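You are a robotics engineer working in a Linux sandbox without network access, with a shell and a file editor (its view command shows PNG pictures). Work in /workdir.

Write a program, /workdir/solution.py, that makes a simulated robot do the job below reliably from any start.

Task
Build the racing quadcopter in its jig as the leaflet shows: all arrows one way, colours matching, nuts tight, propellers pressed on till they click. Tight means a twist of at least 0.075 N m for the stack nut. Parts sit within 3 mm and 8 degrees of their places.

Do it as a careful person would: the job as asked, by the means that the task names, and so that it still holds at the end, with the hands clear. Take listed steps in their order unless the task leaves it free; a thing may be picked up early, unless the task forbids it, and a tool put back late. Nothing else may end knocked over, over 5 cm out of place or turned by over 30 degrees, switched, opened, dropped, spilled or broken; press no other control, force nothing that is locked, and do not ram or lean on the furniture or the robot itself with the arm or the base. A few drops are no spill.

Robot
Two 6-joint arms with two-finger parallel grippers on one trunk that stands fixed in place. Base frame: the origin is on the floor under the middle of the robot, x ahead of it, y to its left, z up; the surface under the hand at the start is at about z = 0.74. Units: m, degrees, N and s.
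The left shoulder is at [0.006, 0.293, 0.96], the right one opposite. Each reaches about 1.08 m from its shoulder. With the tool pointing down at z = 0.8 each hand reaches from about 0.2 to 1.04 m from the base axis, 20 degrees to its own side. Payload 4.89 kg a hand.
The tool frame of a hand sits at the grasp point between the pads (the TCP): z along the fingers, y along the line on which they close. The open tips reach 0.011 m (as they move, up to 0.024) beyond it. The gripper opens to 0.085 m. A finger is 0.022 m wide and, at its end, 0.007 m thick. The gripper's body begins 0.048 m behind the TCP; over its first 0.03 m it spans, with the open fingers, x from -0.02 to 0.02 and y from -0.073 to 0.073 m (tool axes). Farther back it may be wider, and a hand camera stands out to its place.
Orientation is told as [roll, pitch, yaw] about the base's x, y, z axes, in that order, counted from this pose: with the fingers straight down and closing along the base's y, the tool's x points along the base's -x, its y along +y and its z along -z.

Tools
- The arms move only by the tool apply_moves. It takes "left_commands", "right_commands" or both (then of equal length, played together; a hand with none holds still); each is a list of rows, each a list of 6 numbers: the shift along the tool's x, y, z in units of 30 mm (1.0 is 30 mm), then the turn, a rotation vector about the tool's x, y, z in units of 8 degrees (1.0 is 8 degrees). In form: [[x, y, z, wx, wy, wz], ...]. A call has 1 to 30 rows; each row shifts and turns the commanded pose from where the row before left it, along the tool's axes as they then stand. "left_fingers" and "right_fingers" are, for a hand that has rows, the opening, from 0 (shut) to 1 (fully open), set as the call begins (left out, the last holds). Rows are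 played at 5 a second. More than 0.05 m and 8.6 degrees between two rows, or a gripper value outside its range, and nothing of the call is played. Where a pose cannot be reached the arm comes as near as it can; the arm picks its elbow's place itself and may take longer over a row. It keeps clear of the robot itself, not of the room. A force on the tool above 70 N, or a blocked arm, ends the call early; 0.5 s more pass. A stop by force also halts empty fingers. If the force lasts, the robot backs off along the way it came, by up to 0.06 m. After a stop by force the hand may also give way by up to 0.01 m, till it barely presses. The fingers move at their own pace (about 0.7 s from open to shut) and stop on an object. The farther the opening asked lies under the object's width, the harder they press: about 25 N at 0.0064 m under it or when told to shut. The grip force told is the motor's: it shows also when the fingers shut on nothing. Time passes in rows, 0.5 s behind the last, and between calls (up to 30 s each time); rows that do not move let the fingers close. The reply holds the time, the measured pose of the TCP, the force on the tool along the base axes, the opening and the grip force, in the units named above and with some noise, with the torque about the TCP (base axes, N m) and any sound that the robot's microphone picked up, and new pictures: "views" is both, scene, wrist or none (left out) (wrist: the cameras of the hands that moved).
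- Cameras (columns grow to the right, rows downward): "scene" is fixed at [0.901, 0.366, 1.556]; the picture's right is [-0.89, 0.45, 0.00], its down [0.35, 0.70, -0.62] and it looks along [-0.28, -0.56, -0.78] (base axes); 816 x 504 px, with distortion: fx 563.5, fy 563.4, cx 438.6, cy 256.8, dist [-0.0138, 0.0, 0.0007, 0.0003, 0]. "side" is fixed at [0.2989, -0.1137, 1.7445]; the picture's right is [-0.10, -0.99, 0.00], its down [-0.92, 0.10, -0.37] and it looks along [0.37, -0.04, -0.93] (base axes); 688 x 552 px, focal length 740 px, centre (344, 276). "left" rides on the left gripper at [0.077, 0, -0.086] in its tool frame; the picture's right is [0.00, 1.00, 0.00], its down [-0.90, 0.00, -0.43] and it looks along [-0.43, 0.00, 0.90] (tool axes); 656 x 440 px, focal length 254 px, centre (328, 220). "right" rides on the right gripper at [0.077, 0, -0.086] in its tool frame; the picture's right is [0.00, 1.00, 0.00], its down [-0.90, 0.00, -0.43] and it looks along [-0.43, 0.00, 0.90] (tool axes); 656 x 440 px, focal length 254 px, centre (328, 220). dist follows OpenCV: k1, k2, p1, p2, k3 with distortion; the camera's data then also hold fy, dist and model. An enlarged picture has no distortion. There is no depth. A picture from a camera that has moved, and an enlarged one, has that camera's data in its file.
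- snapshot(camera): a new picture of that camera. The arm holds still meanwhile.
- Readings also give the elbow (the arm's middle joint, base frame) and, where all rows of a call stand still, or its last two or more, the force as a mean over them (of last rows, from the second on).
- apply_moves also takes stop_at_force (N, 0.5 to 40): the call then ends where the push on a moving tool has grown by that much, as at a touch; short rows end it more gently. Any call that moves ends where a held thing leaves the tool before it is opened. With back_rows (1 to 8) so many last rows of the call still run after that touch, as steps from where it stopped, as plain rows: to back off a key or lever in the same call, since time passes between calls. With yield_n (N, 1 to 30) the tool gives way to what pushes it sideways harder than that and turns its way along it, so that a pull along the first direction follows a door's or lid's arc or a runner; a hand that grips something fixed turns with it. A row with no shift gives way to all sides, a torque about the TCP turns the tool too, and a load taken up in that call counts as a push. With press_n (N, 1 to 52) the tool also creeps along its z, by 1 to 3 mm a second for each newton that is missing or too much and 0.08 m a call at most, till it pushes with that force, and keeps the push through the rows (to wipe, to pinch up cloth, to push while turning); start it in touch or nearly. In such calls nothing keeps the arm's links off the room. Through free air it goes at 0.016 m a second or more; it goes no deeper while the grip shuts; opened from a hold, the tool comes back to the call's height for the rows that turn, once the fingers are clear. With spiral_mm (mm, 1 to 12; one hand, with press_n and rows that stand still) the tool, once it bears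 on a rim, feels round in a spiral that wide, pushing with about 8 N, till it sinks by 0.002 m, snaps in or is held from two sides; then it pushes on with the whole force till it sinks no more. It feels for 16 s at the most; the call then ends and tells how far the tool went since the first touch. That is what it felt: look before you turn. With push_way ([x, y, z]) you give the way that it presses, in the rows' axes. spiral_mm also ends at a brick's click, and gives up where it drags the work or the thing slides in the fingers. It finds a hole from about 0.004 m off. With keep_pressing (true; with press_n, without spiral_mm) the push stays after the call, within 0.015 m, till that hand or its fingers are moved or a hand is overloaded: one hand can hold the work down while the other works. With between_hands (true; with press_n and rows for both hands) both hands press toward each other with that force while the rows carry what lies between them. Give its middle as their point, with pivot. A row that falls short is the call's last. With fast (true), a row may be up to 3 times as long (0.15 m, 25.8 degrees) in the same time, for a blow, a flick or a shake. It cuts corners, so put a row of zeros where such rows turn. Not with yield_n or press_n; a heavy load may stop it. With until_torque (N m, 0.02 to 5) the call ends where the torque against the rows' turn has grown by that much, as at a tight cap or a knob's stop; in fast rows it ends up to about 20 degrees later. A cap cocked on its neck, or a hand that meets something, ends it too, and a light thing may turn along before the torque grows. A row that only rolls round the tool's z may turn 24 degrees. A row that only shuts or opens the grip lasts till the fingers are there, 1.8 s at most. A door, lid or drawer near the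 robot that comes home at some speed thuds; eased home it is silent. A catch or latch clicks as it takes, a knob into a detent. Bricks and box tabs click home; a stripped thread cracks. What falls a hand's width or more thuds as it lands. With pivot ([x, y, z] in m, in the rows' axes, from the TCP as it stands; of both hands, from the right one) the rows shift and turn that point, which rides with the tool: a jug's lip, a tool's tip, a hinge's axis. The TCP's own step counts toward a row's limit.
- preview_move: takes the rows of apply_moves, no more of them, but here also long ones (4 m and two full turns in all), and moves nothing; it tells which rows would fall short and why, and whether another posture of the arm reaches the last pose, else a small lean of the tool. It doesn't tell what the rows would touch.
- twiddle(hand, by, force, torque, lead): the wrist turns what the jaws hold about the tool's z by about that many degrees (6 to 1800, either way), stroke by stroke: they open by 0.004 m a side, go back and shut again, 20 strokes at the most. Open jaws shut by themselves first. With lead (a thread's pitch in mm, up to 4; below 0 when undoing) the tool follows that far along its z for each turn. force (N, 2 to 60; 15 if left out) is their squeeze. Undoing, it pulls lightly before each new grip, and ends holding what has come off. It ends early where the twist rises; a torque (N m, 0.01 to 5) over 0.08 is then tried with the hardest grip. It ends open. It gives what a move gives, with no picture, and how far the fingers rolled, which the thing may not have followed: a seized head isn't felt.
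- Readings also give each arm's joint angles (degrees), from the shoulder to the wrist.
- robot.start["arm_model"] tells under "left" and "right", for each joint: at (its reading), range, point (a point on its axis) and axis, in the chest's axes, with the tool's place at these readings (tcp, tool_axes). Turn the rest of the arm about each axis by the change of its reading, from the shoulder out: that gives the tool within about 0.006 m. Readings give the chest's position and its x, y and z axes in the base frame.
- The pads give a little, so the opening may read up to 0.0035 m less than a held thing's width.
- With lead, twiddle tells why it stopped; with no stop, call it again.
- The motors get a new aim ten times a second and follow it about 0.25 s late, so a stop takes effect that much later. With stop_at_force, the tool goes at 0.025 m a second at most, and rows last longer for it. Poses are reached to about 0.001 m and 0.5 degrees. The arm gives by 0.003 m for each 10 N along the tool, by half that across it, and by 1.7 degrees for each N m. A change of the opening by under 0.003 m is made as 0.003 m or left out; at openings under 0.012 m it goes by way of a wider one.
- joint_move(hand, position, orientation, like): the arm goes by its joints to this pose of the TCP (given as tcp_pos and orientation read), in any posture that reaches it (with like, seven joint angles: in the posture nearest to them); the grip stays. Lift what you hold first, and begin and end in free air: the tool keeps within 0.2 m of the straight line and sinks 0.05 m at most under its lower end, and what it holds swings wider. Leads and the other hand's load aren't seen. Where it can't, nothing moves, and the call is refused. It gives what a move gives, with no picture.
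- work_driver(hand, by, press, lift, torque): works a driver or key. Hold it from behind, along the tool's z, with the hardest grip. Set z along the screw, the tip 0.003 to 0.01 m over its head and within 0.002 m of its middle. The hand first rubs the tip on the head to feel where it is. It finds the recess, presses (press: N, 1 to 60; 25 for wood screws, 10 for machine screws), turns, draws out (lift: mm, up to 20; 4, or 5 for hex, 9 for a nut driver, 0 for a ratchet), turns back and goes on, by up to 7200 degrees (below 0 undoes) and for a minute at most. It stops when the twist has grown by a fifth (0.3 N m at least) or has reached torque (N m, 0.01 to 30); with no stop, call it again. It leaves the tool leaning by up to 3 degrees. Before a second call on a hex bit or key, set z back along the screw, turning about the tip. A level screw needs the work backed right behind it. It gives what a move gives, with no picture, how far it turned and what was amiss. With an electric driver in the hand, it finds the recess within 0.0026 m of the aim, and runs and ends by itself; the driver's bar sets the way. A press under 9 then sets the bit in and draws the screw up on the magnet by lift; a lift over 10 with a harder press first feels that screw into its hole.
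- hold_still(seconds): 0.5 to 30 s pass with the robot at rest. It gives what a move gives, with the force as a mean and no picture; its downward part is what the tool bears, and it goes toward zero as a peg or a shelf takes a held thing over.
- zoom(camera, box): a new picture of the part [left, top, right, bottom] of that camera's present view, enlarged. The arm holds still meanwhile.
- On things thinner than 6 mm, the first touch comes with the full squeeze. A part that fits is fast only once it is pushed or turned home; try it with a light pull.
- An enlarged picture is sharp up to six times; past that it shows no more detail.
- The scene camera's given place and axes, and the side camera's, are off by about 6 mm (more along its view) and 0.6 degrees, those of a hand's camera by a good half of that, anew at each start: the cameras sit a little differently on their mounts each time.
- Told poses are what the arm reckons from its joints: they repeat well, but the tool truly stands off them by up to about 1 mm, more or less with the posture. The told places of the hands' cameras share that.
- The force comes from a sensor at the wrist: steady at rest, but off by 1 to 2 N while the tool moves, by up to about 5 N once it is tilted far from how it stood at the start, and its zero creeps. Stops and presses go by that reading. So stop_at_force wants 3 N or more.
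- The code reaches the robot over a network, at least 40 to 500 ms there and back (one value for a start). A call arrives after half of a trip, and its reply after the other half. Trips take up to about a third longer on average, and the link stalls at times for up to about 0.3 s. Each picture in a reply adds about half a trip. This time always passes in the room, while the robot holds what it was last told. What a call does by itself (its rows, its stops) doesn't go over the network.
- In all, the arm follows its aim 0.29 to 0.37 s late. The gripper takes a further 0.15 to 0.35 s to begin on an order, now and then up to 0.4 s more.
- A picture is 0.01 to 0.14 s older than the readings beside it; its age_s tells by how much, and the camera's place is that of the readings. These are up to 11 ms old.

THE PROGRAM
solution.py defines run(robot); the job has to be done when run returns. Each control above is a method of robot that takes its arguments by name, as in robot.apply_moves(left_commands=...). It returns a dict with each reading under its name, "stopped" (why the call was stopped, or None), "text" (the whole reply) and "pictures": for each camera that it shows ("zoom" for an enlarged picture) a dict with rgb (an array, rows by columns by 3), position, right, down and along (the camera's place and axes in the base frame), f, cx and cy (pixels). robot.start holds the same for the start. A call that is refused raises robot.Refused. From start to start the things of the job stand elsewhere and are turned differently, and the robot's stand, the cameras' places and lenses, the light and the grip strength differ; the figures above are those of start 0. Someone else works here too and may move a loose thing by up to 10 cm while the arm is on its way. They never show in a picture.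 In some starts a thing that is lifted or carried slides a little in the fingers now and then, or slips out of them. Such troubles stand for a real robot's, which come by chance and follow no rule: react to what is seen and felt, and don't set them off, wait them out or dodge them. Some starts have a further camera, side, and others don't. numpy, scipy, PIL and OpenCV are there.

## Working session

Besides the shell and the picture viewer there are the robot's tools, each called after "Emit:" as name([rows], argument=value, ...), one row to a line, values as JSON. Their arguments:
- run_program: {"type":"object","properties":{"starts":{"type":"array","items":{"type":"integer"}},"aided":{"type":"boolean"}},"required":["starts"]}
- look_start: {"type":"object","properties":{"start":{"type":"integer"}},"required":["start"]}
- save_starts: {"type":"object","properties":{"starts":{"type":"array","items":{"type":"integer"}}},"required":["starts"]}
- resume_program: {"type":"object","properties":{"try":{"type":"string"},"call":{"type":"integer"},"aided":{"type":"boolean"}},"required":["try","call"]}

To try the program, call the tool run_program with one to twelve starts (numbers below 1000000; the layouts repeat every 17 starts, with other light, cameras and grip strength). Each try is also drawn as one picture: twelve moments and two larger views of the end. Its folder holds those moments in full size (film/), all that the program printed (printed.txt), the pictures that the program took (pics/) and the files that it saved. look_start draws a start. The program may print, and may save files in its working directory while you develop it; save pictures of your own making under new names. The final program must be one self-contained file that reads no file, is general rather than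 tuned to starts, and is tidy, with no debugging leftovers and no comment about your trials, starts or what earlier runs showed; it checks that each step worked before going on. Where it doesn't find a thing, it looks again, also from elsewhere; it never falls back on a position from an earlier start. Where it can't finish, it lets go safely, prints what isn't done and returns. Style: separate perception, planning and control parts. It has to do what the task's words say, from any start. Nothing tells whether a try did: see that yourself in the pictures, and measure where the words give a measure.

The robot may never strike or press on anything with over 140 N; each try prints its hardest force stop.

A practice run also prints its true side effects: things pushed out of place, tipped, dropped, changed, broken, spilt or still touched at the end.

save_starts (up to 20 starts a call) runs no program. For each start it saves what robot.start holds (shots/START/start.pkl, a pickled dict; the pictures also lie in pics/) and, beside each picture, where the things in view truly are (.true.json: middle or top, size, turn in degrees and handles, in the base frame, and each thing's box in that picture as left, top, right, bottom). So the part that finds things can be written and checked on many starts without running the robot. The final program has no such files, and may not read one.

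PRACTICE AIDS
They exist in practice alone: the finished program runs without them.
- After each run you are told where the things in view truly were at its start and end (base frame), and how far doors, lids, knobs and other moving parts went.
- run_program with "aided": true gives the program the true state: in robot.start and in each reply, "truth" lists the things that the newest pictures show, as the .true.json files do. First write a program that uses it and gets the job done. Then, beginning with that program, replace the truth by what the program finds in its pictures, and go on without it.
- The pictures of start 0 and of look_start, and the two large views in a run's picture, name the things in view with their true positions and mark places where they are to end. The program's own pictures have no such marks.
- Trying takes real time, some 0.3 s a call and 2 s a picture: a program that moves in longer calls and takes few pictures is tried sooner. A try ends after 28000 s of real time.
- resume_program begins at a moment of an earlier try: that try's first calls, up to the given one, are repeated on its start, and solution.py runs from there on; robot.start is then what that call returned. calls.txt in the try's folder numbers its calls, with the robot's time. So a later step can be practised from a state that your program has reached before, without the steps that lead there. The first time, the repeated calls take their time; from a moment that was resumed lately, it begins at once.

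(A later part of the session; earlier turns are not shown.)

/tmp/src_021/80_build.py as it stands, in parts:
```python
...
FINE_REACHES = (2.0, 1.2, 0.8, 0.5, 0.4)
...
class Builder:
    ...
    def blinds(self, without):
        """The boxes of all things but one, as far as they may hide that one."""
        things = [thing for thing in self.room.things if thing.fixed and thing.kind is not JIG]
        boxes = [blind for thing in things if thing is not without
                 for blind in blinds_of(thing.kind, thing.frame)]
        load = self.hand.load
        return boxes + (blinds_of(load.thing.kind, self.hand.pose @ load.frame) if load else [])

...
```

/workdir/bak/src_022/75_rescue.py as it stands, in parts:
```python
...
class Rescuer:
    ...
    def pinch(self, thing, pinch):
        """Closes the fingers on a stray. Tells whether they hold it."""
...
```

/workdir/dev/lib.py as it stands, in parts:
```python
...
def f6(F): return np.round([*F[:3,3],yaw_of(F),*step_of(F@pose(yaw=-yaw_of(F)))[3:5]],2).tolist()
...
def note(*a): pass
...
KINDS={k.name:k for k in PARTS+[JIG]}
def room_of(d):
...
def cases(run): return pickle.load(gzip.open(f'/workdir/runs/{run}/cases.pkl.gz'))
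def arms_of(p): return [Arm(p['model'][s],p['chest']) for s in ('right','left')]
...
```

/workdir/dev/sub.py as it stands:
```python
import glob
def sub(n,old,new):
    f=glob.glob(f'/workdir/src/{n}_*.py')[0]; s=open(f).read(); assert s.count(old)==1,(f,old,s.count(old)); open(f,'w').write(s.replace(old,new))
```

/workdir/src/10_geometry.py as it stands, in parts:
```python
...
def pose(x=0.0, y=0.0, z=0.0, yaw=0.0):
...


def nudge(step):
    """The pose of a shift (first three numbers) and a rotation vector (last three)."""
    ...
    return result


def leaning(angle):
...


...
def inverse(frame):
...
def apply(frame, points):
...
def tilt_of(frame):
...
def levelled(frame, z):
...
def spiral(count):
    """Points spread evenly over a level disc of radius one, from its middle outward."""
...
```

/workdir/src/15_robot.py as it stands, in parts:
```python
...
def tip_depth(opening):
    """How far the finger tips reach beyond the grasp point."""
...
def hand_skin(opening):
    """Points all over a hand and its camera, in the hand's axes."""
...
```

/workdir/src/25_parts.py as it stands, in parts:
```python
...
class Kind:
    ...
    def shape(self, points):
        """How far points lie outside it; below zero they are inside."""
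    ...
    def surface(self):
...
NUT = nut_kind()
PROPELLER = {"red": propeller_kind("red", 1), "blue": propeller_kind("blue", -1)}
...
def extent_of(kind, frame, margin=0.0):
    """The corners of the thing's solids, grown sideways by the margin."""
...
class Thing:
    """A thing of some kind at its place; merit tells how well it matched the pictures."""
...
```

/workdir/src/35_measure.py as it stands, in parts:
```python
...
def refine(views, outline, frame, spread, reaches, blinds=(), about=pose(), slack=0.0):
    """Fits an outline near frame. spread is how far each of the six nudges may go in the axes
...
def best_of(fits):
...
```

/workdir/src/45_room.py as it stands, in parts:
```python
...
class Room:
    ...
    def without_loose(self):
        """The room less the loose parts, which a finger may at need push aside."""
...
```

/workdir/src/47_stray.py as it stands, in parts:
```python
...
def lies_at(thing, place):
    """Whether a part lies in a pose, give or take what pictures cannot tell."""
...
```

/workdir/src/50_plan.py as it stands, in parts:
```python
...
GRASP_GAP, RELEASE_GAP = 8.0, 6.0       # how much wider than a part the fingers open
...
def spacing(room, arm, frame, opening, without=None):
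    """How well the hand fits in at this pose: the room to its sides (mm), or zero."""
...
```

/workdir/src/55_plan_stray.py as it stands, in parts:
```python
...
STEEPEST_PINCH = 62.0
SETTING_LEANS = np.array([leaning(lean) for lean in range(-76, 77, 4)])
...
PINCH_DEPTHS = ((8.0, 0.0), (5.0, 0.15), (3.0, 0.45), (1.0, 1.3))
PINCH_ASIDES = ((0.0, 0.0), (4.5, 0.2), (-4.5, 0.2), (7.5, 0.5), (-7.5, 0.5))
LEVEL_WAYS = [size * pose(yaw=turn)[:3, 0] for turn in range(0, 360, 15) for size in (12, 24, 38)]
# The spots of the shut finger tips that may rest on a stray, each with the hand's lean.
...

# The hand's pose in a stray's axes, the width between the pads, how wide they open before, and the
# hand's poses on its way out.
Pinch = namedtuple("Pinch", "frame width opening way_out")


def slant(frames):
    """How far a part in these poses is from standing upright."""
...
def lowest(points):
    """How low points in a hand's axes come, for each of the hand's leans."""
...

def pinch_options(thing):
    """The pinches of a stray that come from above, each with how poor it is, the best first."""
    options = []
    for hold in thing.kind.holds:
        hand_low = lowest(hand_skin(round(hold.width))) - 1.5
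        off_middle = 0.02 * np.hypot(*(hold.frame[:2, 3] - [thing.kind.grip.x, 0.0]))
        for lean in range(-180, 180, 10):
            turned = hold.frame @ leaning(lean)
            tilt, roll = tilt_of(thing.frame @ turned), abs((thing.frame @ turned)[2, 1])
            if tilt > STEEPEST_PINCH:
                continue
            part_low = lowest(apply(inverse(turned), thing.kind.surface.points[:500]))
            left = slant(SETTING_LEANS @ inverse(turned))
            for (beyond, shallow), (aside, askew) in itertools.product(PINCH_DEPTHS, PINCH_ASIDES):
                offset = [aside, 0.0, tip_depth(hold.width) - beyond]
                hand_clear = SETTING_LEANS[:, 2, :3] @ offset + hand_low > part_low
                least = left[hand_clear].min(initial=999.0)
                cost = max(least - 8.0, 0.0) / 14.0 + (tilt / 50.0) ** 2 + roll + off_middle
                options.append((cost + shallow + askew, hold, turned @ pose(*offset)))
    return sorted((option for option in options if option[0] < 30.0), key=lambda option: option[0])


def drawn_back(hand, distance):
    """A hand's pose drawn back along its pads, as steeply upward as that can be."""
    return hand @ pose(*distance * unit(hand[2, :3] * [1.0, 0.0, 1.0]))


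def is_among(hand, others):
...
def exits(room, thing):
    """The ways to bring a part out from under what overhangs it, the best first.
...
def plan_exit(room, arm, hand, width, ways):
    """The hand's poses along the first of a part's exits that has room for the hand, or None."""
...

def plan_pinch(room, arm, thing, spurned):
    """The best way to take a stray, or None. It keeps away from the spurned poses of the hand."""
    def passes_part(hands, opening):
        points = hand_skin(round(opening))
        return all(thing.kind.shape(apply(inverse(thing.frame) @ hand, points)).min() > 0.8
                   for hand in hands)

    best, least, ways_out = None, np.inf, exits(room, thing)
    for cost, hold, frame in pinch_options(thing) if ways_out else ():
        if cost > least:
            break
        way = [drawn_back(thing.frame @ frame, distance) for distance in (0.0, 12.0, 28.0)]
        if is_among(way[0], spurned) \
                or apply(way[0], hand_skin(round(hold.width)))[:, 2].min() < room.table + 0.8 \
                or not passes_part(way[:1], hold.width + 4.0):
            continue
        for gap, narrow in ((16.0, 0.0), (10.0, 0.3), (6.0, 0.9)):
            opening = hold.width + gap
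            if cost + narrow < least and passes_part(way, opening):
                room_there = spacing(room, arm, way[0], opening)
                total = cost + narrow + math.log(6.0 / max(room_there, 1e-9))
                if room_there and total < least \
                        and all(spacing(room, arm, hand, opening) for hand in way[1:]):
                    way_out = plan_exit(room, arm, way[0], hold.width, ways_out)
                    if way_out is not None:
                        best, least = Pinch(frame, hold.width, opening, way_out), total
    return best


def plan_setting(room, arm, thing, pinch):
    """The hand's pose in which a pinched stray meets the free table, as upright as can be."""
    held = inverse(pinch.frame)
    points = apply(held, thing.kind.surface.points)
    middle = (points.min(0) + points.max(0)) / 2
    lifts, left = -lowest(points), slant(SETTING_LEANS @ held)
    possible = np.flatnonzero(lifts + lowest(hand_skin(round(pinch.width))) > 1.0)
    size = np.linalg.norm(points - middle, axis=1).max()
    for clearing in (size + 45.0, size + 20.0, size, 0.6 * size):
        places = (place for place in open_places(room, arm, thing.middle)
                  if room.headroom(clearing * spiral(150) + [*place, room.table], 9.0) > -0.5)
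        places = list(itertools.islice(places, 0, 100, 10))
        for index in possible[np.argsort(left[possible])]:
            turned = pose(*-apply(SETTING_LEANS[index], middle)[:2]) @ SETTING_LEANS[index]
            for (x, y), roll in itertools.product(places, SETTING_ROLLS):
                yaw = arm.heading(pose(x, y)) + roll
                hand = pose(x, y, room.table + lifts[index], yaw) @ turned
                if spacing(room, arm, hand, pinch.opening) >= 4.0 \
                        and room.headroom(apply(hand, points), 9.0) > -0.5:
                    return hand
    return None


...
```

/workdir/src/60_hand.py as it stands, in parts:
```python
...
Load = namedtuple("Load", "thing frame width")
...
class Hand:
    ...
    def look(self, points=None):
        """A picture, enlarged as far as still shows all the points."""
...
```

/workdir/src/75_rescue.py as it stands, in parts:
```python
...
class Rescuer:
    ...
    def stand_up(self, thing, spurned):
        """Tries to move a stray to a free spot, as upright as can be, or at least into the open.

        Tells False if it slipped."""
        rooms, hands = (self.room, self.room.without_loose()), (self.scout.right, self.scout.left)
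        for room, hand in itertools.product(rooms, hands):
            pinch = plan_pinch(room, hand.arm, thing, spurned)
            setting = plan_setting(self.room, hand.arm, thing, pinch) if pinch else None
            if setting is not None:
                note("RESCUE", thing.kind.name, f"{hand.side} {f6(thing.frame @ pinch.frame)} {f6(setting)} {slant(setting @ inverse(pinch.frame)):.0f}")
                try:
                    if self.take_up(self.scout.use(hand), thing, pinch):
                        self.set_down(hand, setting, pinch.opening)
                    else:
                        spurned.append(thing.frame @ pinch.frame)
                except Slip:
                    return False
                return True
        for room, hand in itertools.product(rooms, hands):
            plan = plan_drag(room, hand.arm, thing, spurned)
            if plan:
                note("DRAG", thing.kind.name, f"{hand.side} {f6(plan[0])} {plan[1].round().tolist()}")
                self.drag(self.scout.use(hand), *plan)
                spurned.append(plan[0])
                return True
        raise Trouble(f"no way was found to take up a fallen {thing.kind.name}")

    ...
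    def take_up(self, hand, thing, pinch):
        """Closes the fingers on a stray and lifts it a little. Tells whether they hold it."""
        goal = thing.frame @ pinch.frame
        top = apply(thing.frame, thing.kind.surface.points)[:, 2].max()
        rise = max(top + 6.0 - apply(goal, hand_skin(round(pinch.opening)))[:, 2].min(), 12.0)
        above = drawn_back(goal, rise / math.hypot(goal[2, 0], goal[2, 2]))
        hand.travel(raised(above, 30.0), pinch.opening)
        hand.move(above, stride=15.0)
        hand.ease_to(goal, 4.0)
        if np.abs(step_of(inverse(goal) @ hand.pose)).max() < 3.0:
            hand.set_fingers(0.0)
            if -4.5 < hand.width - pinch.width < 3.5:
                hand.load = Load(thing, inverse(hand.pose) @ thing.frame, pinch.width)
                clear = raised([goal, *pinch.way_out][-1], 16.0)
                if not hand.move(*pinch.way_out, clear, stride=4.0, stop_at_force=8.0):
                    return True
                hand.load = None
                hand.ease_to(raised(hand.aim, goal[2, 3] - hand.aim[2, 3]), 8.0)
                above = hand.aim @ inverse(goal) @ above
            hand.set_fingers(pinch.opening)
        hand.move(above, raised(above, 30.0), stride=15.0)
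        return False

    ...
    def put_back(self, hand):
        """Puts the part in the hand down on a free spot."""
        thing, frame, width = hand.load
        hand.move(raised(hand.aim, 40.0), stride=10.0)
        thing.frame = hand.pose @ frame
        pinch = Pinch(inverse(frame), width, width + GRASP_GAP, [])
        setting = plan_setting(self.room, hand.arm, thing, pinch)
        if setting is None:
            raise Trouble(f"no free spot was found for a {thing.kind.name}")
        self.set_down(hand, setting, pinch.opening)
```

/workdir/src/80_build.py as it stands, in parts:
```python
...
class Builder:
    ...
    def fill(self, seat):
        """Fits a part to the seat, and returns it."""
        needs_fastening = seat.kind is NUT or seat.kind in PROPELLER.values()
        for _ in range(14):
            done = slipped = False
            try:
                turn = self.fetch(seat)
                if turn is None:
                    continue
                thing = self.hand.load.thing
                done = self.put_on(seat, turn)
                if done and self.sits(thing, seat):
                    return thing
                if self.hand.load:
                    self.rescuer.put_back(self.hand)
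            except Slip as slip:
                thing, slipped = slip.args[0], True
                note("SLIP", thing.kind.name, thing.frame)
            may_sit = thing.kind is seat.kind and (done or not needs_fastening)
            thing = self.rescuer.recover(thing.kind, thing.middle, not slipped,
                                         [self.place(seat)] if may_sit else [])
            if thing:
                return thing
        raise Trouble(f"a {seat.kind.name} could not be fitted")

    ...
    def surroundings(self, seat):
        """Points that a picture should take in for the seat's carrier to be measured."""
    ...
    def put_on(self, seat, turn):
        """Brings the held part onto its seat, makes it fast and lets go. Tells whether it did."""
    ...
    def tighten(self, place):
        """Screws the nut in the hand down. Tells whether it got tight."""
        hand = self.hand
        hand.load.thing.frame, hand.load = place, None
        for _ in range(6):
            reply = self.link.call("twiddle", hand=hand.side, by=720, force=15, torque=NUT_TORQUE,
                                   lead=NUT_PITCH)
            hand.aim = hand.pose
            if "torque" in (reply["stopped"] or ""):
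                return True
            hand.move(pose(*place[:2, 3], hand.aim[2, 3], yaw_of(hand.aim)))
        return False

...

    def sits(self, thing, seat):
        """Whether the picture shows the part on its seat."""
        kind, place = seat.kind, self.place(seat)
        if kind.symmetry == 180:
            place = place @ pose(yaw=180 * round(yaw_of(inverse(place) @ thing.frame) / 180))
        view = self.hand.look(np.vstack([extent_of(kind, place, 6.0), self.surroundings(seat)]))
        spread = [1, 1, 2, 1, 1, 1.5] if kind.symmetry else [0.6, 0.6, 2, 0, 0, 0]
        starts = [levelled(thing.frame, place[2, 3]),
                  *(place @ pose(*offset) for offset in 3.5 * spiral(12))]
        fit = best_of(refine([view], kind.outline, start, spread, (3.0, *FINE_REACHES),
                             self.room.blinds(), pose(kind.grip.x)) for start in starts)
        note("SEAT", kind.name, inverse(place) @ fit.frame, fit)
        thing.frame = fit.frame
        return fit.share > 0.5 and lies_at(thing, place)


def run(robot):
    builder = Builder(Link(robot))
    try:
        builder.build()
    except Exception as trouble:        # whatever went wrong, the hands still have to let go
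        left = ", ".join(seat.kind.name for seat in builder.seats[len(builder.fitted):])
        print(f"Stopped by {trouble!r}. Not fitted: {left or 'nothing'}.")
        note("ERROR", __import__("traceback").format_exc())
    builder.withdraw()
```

```bash
cd /workdir; cat > /tmp/p.py <<'E'
exec(open('dev/sub.py').read())
s=open('src/55_plan_stray.py').read()
a=s.index('def pinch_options'); b=s.index('def drawn_back')
s=s[:a]+'''def pinch_options(thing):
    """The pinches of a stray that come from above, the best first. Each is how poor it is, its
    width, the hand's pose in the stray's axes, and that pose once the pads have squared it."""
    options = []
    for hold, lean in itertools.product(thing.kind.holds, range(-180, 180, 10)):
        turned = hold.frame @ leaning(lean)
        cants = [(hold.frame @ nudge([0, 0, 0, cant, 0, 0]) @ leaning(lean), abs(cant) / 12.0)
                 for cant in (PINCH_CANTS if hold.width < 20.0 else [0])]
        cants = [(frame, poor + (tilt_of(thing.frame @ frame) / 50.0) ** 2) for frame, poor in cants
                 if tilt_of(thing.frame @ frame) < STEEPEST_PINCH]
        if not cants:
            continue
        hand_low = lowest(hand_skin(round(hold.width))) - 1.5
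        part_low = lowest(apply(inverse(turned), thing.kind.surface.points[:500]))
        left, roll = slant(SETTING_LEANS @ inverse(turned)), abs((thing.frame @ turned)[2, 1])
        off_middle = 0.02 * np.hypot(*(hold.frame[:2, 3] - [thing.kind.grip.x, 0.0]))
        for (beyond, shallow), (aside, askew) in itertools.product(PINCH_DEPTHS, PINCH_ASIDES):
            offset = pose(aside, 0.0, tip_depth(hold.width) - beyond)
            hand_clear = SETTING_LEANS[:, 2, :3] @ offset[:3, 3] + hand_low > part_low
            if hand_clear.any():
                cost = max(left[hand_clear].min() - 8.0, 0.0) / 14.0 + roll + off_middle
                options += [(cost + shallow + askew + poor, hold.width, frame @ offset,
                             turned @ offset) for frame, poor in cants]
    return sorted(options, key=lambda option: option[0])


'''+s[b:]
a=s.index('def plan_pinch'); b=s.index('def plan_setting')
s=s[:a]+'''def plan_pinch(room, arm, thing, spurned):
    """The best way to take a stray, or None. It keeps away from the spurned poses of the hand."""
    def passes_part(frames, opening):
        points = hand_skin(round(opening))
        return all(thing.kind.shape(apply(frame, points)).min() > 0.8 for frame in frames)

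    best, least, ways_out = None, np.inf, exits(room, thing)
    for cost, width, frame, squared in pinch_options(thing) if ways_out else ():
        if cost > least:
            break
        hand = thing.frame @ frame
        if apply(hand, hand_skin(round(width)))[:, 2].min() < room.table + 0.8 \\
                or not spacing(room, arm, hand, width + 6.0) or is_among(hand, spurned) \\
                or not passes_part([squared], width + 4.0):
            continue
        way_in = [drawn_back(hand, distance) for distance in (0.0, 12.0, 28.0)]
        for gap, narrow in ((16.0, 0.0), (10.0, 0.3), (6.0, 0.9)):
            opening = width + gap
            if cost + narrow < least and passes_part(inverse(thing.frame) @ way_in, opening):
                rooms = [spacing(room, arm, frame, opening) for frame in way_in]
                total = cost + narrow + math.log(6.0 / rooms[0]) if all(rooms) else np.inf
                way_out = plan_exit(room, arm, hand, width, ways_out) if total < least else None
                if way_out is not None:
                    best, least = Pinch(hand, inverse(squared), width, opening, way_out), total
    return best


'''+s[b:]
open('src/55_plan_stray.py','w').write(s)
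sub('55','''# The hand's pose in a stray's axes, the width between the pads, how wide they open before, and the
# hand's poses on its way out.
Pinch = namedtuple("Pinch", "frame width opening way_out")
''','''# The hand's pose, the stray's pose in the shut hand's axes, the width between the pads, how wide
# they open before, and the hand's poses on its way out.
Pinch = namedtuple("Pinch", "hand held width opening way_out")
''')
sub('55','''LEVEL_WAYS =''','''PINCH_CANTS = (0, 12, -12, 24, -24)     # of the pads against a small part, which they then square
LEVEL_WAYS =''')
sub('55','''    held = inverse(pinch.frame)
    points = apply(held, thing.kind.surface.points)
''','''    points = apply(pinch.held, thing.kind.surface.points)
''')
sub('55','slant(SETTING_LEANS @ held)','slant(SETTING_LEANS @ pinch.held)')
sub('75','''{f6(thing.frame @ pinch.frame)} {f6(setting)} {slant(setting @ inverse(pinch.frame)):.0f}")''','''{f6(pinch.hand)} {f6(setting)} {slant(setting @ pinch.held):.0f} cant {tilt_of(inverse(thing.frame) @ pinch.hand @ pinch.held):.0f} out {len(pinch.way_out)}")''')
sub('75','spurned.append(thing.frame @ pinch.frame)','spurned.append(pinch.hand)')
sub('75','        goal = thing.frame @ pinch.frame\n','        goal = pinch.hand\n')
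sub('75','Load(thing, inverse(hand.pose) @ thing.frame, pinch.width)','Load(thing, inverse(hand.pose) @ goal @ pinch.held, pinch.width)')
sub('75','Pinch(inverse(frame), width, width + GRASP_GAP, [])','Pinch(hand.pose, frame, width, width + GRASP_GAP, [])')
sub('80','''                if done and self.sits(thing, seat):
                    return thing
''','''                if done and (self.sits(thing, seat) or is_fastened):
                    return thing
''')
sub('80','''        """Fits a part to the seat, and returns it."""
        needs_fastening =''','''        """Fits a part to the seat, and returns it.

        A part that was felt to get tight or heard to click is never taken off again."""
        is_fastened =''')
sub('80','''            done = slipped = False
''','''            slipped = False
''')
sub('80','''                done = self.put_on(seat, turn)
                if done and (''','''                if self.put_on(seat, turn) and (''')
sub('80','may_sit = thing.kind is seat.kind and (done or not needs_fastening)','may_sit = thing.kind is seat.kind and not is_fastened')
sub('80','''        """Screws the nut in the hand down. Tells whether it got tight."""''','''        """Screws the nut in the hand down. Tells whether it ran down its thread and got tight."""''')
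sub('80','''        for _ in range(6):
            reply''','''        for count in range(6):
            reply''')
sub('80','''            if "torque" in (reply["stopped"] or ""):
                return True
''','''            if "torque" in (reply["stopped"] or ""):
                return count > 0 and hand.width > NUT.grip.width
''')
s=open('src/80_build.py').read()
a=s.index('    def sits('); b=s.index('def run(robot)')
s=s[:a]+'''    def sits(self, thing, seat):
        """Measures a part that was just let go. Tells whether the picture shows it on its seat."""
        kind, place = seat.kind, self.place(seat)
        view = self.hand.look(np.vstack([extent_of(kind, place, 6.0), self.surroundings(seat)]))
        nearby = [pose(yaw=turn) for turn in range(-90, 90, 5)] if kind in PROPELLER.values() \\
            else [pose(*offset) for offset in 3.5 * spiral(12)]
        spread = [1, 1, 2, 1, 1, 1.5] if kind.symmetry else [0.6, 0.6, 2, 0, 0, 0]
        fit = best_of(refine([view], kind.outline, start, spread, (3.0, *FINE_REACHES),
                             self.room.blinds(), pose(kind.grip.x))
                      for start in (levelled(thing.frame, place[2, 3]), *place @ nearby))
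        note("SEAT", kind.name, inverse(place) @ fit.frame, fit)
        if fit.share > 0.5:
            thing.frame = fit.frame
        return fit.share > 0.5 and lies_at(thing, place)


'''+s[b:]
open('src/80_build.py','w').write(s)
E
python3 /tmp/p.py; cat > dev/t_why.py <<'E'
exec(open('/workdir/dev/lib.py').read())
def why(p,tag):
    kind=KINDS[p['kind']]; thing=Thing(kind,p['frame']); room=room_of(p['room']); arms=arms_of(p)
    for (rn,r),(an,arm) in itertools.product((('all',room),('fixed',room.without_loose())),zip('RL',arms)):
        t=time.time(); pinch=plan_pinch(r,arm,thing,p['spurned'])
        s=plan_setting(room,arm,thing,pinch) if pinch else None
        if s is not None or (rn,an)==('fixed','L'):
            print(tag,kind.name,rn,an,'pinch',pinch and (np.round(f6(pinch.hand)).tolist(),pinch.width,pinch.opening,'cant',round(tilt_of(inverse(thing.frame)@pinch.hand@pinch.held)),len(pinch.way_out)),'setting',s is not None and round(float(slant(s@pinch.held))),round(time.time()-t,1),flush=True); break
for a in sys.argv[1:]:
    run,_,i=a.partition(':'); C,P=cases(run)
    for j in (map(int,i.split(',')) if i else range(len(P))): why(P[j],f'{run[4:]}:{j}')
E
export OMP_NUM_THREADS=1 OPENBLAS_NUM_THREADS=1; python3 dev/t_why.py 031_start76:10,11,15,17,18 030_start74:8,9 030_start60:3,10 030_start75:12,13,14 2>&1 | tail -20
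```

```text
start76:10 red propeller all R pinch ([682.0, -259.0, 788.0, 6.0, 4.0, 4.0], 15.9, 21.9, 'cant', 24, 9) setting 0 4.5
start76:11 red propeller fixed L pinch None setting False 2.0
start76:15 red propeller fixed L pinch None setting False 1.8
start76:17 red propeller all R pinch ([646.0, -271.0, 776.0, -9.0, 11.0, -2.0], 15.9, 25.9, 'cant', 12, 9) setting 0 3.4
start76:18 red propeller fixed L pinch None setting False 1.6
start74:8 blue propeller all R pinch ([654.0, -266.0, 777.0, -62.0, -7.0, 4.0], 15.9, 25.9, 'cant', 24, 9) setting 84 6.2
start74:9 blue propeller all R pinch ([655.0, -272.0, 777.0, 134.0, 19.0, 17.0], 15.9, 25.9, 'cant', 0, 9) setting 84 2.7
start60:3 spacer sleeve fixed L pinch None setting False 13.9
start60:10 top plate all R pinch ([648.0, -406.0, 765.0, 86.0, 40.0, -4.0], 54.0, 70.0, 'cant', 0, 0) setting 82 1.0
start75:12 red propeller all R pinch ([804.0, -255.0, 778.0, 83.0, 21.0, 9.0], 15.9, 31.9, 'cant', 12, 9) setting 84 3.9
start75:13 red propeller all R pinch ([828.0, -249.0, 771.0, -90.0, -1.0, 21.0], 15.9, 31.9, 'cant', 24, 9) setting 94 3.3
start75:14 red propeller fixed R pinch ([839.0, -245.0, 770.0, 83.0, 4.0, 20.0], 12.4, 22.4, 'cant', 24, 9) setting 90 4.0
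```

```bash
cd /workdir; wc -l src/*.py; ls dev runs | head -120
```

```text
    16 src/00_head.py
    71 src/10_geometry.py
   128 src/15_robot.py
    94 src/20_outline.py
   339 src/25_parts.py
   156 src/30_edges.py
    48 src/35_measure.py
   147 src/40_search.py
   247 src/45_room.py
   232 src/47_stray.py
   173 src/50_plan.py
   167 src/55_plan_stray.py
   153 src/60_hand.py
   155 src/70_scout.py
   147 src/75_rescue.py
   386 src/80_build.py
  2659 total
dev:
build.py
dv.py
e1.py
e10.py
e11.py
e12.py
e2.py
e3.py
e4.py
e5.py
e6.py
e7.py
e8.py
e9.py
ev.sh
ex.py
exp_base.py
g1.py
g2.py
g3.py
jigP.pkl
lib.py
sub.py
t_cases.py
t_drag.py
t_fall.py
t_fallpic.py
t_plan.py
t_search.py
t_stray.py
t_swing.py
t_target.py
t_why.py
t_yaw.py
tr.sh
trace.py
x_cases.py
x_drop.py
x_ids.py
x_nook.py
x_pile.py
x_retight.py
x_survey.py

runs:
002_start0
003_start0
004_start0
005_start0
006_start0
007_start0
008_start0
009_start0
010_start0
011_start0
012_start0
013_start0
014_start0
015_start0
016_start1
016_start10
016_start11
016_start12
016_start2
016_start3
016_start4
016_start5
016_start6
016_start7
016_start8
016_start9
017_start11
017_start12
017_start3
017_start7
018_start11
018_start3
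018_start7
019_start11
019_start2
019_start3
019_start7
020_start13
020_start14
020_start15
020_start16
020_start2
020_start7
021_start11
021_start2
021_start3
021_start7
022_start1
022_start11
022_start13
022_start14
022_start15
022_start3
023_start0
023_start13
023_start2
023_start7
024_start18
024_start21
024_start22
024_start23
025_start18
025_start21
025_start22
025_start23
026_start25
026_start26
026_start27
026_start29
026_start31
026_start32
026_start33
026_start35
027_start43
```

```bash
cd /workdir; cat src/47_stray.py
```

```text
# ======================================================================================
# Perception: locating a stray part, one that has fallen and lies anyhow
# ======================================================================================

STRAY_REACHES = (4.0, 2.8, 2.0, 1.4, 1.0, 0.7, 0.6)
# The rounds of the rough search: poses kept, points scored, and the steps in mm and degrees.
ROUGH_ROUNDS = ((300, 70, 3.5, 12.0), (70, 200, 1.8, 7.0), (24, 600, 0.8, 3.5))


def off_table(view):
    """For each pixel: -1 on the lit table, 1 on other things, and between in what may be shade."""
    bare = bare_table(view)
    light = np.log(view.blurred(1.4).mean(-1) + 6.0)
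    usual = light
    for margin in (9.0, 0.1, 0.1):
        weight = (bare & (light > usual - margin)) + 1e-4
        usual = cv2.blur(light * weight, (121, 121)) / cv2.blur(weight, (121, 121))
    return np.where(bare, np.interp(light - usual, (-0.35, -0.12), (0.0, -1.0)), 1.0)


def changes(view, earlier, level):
    """For each pixel: 1 where it differs from an earlier picture, 0 in new shade, else below 0."""
    pixels = np.dstack(np.meshgrid(*(np.arange(size) for size in view.rgb.shape[1::-1])))
    places = earlier.project(view.on_level(pixels, level)).astype(np.float32)
    before = np.log(cv2.remap(earlier.blurred(0.7), places, None, cv2.INTER_LINEAR,
                              borderMode=cv2.BORDER_REPLICATE) + 10.0)
    now = np.log(view.blurred(0.7) + 10.0)
    now -= np.median(now - before, axis=(0, 1))
    square = np.ones((3, 3))
    nearest = np.clip(now, cv2.erode(before, square), cv2.dilate(before, square))
    change = cv2.blur(now - nearest, (3, 3))
    light, tint = change.mean(-1), change[..., [0, 2]] - change[..., [1]]
    shade = np.clip(tint @ SHADOW_TINT / (SHADOW_TINT @ SHADOW_TINT), 0.0, np.maximum(-light, 0.0))
    painted = np.linalg.norm(tint - shade[..., None] * SHADOW_TINT, axis=-1)
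    by_tint = np.interp(painted - 0.2 * np.maximum(-light, 0.0), (0.05, 0.16), (-0.7, 1.0))
    by_light = np.interp(light, (-1.0, -0.5, -0.15, -0.08, 0.08, 0.16),
                         (0.6, 0.0, -0.1, -0.7, -0.7, 1.0))
    return np.maximum(by_tint, by_light)


def roofs(view, things):
    """For each pixel, the height below which the things hide what lies there."""
    slices = [(thing.frame[2, 3] + z, apply(thing.frame, rim_at(solid, z)))
              for thing in things for solid in thing.kind.body
              for z in np.linspace(solid.foot, solid.top, 4)]
    heights = np.zeros(view.rgb.shape[:2], np.float32)
    for height, corners in sorted(slices, key=lambda piece: piece[0]):
        if apply(inverse(view.frame), corners)[:, 2].min() > 10.0:
            cv2.fillConvexPoly(heights, np.round(view.project(corners)).astype(np.int32), height)
    return heights


class Evidence:
    """How much the pixels of some pictures speak for a stray; earlier ones show no stray."""

    def __init__(self, room, views, earlier):
        self.room, self.layers = room, []
        self.floor = np.full(room.SHAPE, room.table)
        for jig in (thing for thing in room.things if thing.kind is JIG):
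            local = apply(inverse(jig.frame), np.dstack([room.places, self.floor]))
            tops = [solid.top * (beside(solid, local) < -3.0) for solid in JIG.solids]
            self.floor += np.max(tops, axis=0)
        for index, view in enumerate(views):
            pixels = np.dstack(np.meshgrid(*(np.arange(size) for size in view.rgb.shape[1::-1])))
            ground = view.on_level(pixels, room.table)
            votes = off_table(view)
            if earlier:
                changed = changes(view, earlier[index], room.table + 20.0)
                votes = np.where(votes < 1.0, np.minimum(votes, changed), changed)
                known = silhouettes(view, [thing for thing in room.things if not thing.fixed], 1.0)
            else:
                known = silhouettes(view, room.things, 1.0) | room.clutter[room.cells(ground)]
            votes = np.where(known, np.minimum(votes, 0.0), votes) * view.shows(ground)
            self.layers.append((view, votes.astype(np.float32), roofs(view, room.things)))

    def votes(self, points):
        """For each picture, its camera's place and its votes at these points."""
        for view, votes, roof in self.layers:
            pixels = np.clip(view.project(points) + 0.5, 0, PICTURE_SIZE - 1).astype(np.int32)
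            at = pixels[..., 1], pixels[..., 0]
            yield view.frame[:3, 3], votes[at] * (points[..., 2] > roof[at] - 2.0)

    def likely_places(self, middle, half):
        """The places near a point at which the pictures most agree in showing something new."""
        across, heights = np.arange(-half, half, 3.0), self.room.table + np.arange(3.0, 110.0, 3.0)
        grid = np.meshgrid(middle[0] + across, middle[1] + across, heights)
        places = np.stack(grid, -1).reshape(-1, 3)
        total = sum(votes for _, votes in self.votes(places))
        return places[total > np.clip(np.partition(total, -60)[-60], 0.6, 1.5)]

    def sunk(self, points):
        """How far points lie within the table or the jig, up to 3 mm."""
        return np.clip(self.floor[self.room.cells(points)] - 1.5 - points[..., 2], 0.0, 3.0)

    def score(self, kind, frames, count):
        """For each pose, the area of the part's picture that the pixels bear out (square mm)."""
        points, normals, area = kind.surface
        turns = frames[:, :3, :3].transpose(0, 2, 1)
        points, normals = points[:count] @ turns + frames[:, None, :3, 3], normals[:count] @ turns
        total = -self.sunk(points)
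        for eye, votes in self.votes(points):
            facing = normals @ unit(eye - points.mean(1))[..., None]
            total += votes * np.maximum(facing[..., 0], 0.0) / len(self.layers)
        return area * total.mean(1)

    def fill(self, kind, frame):
        """How far the pixels bear out the exact silhouette of a part's body; about one at best."""
        total = 0.0
        for view, votes, roof in self.layers:
            mask = np.zeros(votes.shape, np.uint8)
            for solid in kind.body:
                corners = view.project(apply(frame, rim_at(solid, solid.foot, solid.top)))
                cv2.fillConvexPoly(mask, cv2.convexHull(np.int32(8 * corners)), 1, shift=3)
            centre = apply(frame, kind.centre)
            total += votes[(mask > 0) & (roof < centre[2] + 4.0)].sum() / view.density(centre) ** 2
        sunk = self.sunk(apply(frame, kind.surface.points)).mean()
        return 4.0 * (total / len(self.layers) / kind.surface.area - sunk)


def turned_about(frames, centre, turns, shifts):
    """The poses, each turned about a point in its own axes and shifted."""
    result = frames.copy()
    result[:, :3, :3] = frames[:, :3, :3] @ turns.as_matrix()
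    result[:, :3, 3] += (frames[:, :3, :3] - result[:, :3, :3]) @ centre + shifts
    return result


def distinct(kind, frames, count):
    """The first so many of the poses that are not much the same as one before them."""
    points = kind.surface.points
    axes = np.sqrt(3.0) * np.diag(points.std(0))
    ends = axes @ frames[:, :3, :3].transpose(0, 2, 1)
    spans = np.einsum("nki,nkj->nij", ends, ends).reshape(-1, 9) / axes.max()
    marks = np.hstack([frames[:, :3, :3] @ points.mean(0) + frames[:, :3, 3], spans])
    chosen, free = [], np.ones(len(frames), bool)
    while free.any() and len(chosen) < count:
        chosen.append(free.argmax())
        free &= np.linalg.norm(marks - marks[chosen[-1]], axis=1) > 2.0 + 0.2 * axes.max()
    return frames[chosen]


def rough_poses(evidence, kind, places):
    """The poses in which a part best fills what is new in the pictures, the best first."""
    chance, count = np.random.default_rng(0), 30000
    turns = Rotation.from_quat(chance.normal(size=(count, 4)))
    frames = turned_about(np.tile(pose(*-kind.centre), (count, 1, 1)), kind.centre, turns,
                          chance.choice(places, count))
    scores = evidence.score(kind, frames, 50)
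    for kept, points, shift, turn in ROUGH_ROUNDS:
        frames = distinct(kind, frames[np.argsort(-scores)[:3000]], kept)
        scores = evidence.score(kind, frames, points)
        for _ in range(60):
            size = chance.uniform(0.1, 1.0, (len(frames), 3))
            turns = Rotation.from_rotvec(chance.normal(0, turn * size), degrees=True)
            tried = turned_about(frames, kind.centre, turns, chance.normal(0, shift * size))
            gained = evidence.score(kind, tried, points)
            frames[gained > scores], scores = tried[gained > scores], np.maximum(gained, scores)
    good = np.argsort(-scores)[:np.sum(scores > 0.6 * scores.max())]
    return distinct(kind, frames[good], 5 if kind.symmetry else 2)


def turned_over(kind, frame):
    return frame @ pose(*kind.centre) @ nudge([0, 0, 0, 180, 0, 0]) @ pose(*-kind.centre)


def lookalikes(kind, frame):
    """The turns of a part about its centre that would leave its silhouette much the same."""
    if kind in MOTOR_ARM.values():
        turns = [leaning(pitch) @ nudge([0, 0, 0, roll, 0, 0])
                 for roll in range(0, 360, 20) for pitch in (0, -5, 5, -10, 10)]
    elif kind.symmetry:
        turns = [pose(yaw=yaw) @ nudge([0, 0, 0, roll, 0, 0])
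                 for yaw in range(0, kind.symmetry, 90) for roll in (0, 180)]
    else:
        turns = [np.eye(4), *(pose(yaw=137.5 * index) @ leaning(math.degrees(math.acos(height)))
                              for index, height in enumerate(np.linspace(0.95, -1.0, 24)))]
    return [frame @ pose(*kind.centre) @ turn @ pose(*-kind.centre) for turn in turns]


def lies_at(thing, place):
    """Whether a part lies in a pose, give or take what pictures cannot tell."""
    kind, error = thing.kind, inverse(place) @ thing.frame
    offset = apply(error, kind.centre) - kind.centre
    if np.hypot(*offset[:2]) > 4.5 or abs(offset[2]) > 2.4:
        return False
    if not kind.symmetry:
        return tilt_of(error) < 12.0
    return tilt_of(error) < 2.5 and abs(wrap(yaw_of(error) * 360.0 / kind.symmetry)) < 8.0


def locate(room, kind, views, earlier, middle, half, seats=()):
    """A part of this kind that is new within half of a point, or None. It may be on a seat."""
    evidence = Evidence(room, views, earlier)
    places = evidence.likely_places(middle, half)
    starts = [other for frame in (rough_poses(evidence, kind, places) if len(places) > 8 else ())
              for other in lookalikes(kind, frame)]
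    if not starts and not seats:
        return None
    spread = np.array([3, 3, 3, 8, 8, 8] if kind.symmetry else [1.5, 1.5, 1.5, 20, 20, 0])
    chance, about, blinds, ranked = np.random.default_rng(0), pose(*kind.centre), room.blinds(), []
    full_support = len(kind.all_round.edges.points) * len(views)
    for attempt in range(5):
        starts.sort(key=lambda start: -evidence.score(kind, start[None], 600)[0])
        for start in [*seats, *starts[:24 if kind.symmetry else 40]]:
            fit = refine(views, kind.all_round, start, spread, STRAY_REACHES, blinds, about, 0.7)
            ranked.append((fit.support / full_support + evidence.fill(kind, fit.frame), fit))
        ranked.sort(key=lambda entry: -entry[0])
        best = ranked[0][1]
        if attempt and best.share > 0.86:
            break
        starts = lookalikes(kind, best.frame) + [
            fit.frame @ about @ nudge(chance.normal(0.0, 0.8 * spread)) @ inverse(about)
            for _, fit in ranked[:4] for _ in range(3)]
    if earlier:
        before = refine(earlier, kind.all_round, best.frame, spread / 6, STRAY_REACHES[3:], blinds,
                        about, 0.7)
        is_new = before.share < best.share - 0.2
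    else:
        is_new = evidence.score(kind, best.frame[None], 900)[0] > 0.025 * kind.surface.area
    note("LOCATE", kind.name, f"{f6(best.frame)} tilt {tilt_of(best.frame):.0f} edges {best.support / full_support:.2f} filled {4.0 * evidence.score(kind, best.frame[None], 900)[0] / kind.surface.area:.2f} before {before.share if earlier else 0:.2f}", best)
    if not is_new or best.share < 0.72 or best.support < 0.08 * full_support:
        return None
    same_both_ways = kind is SLEEVE and tilt_of(best.frame) > 90.0
    return Thing(kind, turned_over(kind, best.frame) if same_both_ways else best.frame)


def is_upright(view, kind, frame):
    """Whether a part seen at frame shows its top rather than its underside."""
    top, underside = (refine([view], kind.all_round, other, [1, 1, 0.1, 0, 0, 1], FINE_REACHES)
                      for other in (frame, turned_over(kind, frame)))
    note("UPRIGHT", kind.name, f"{top.support} {underside.support}")
    return top.support > underside.support - 15
```

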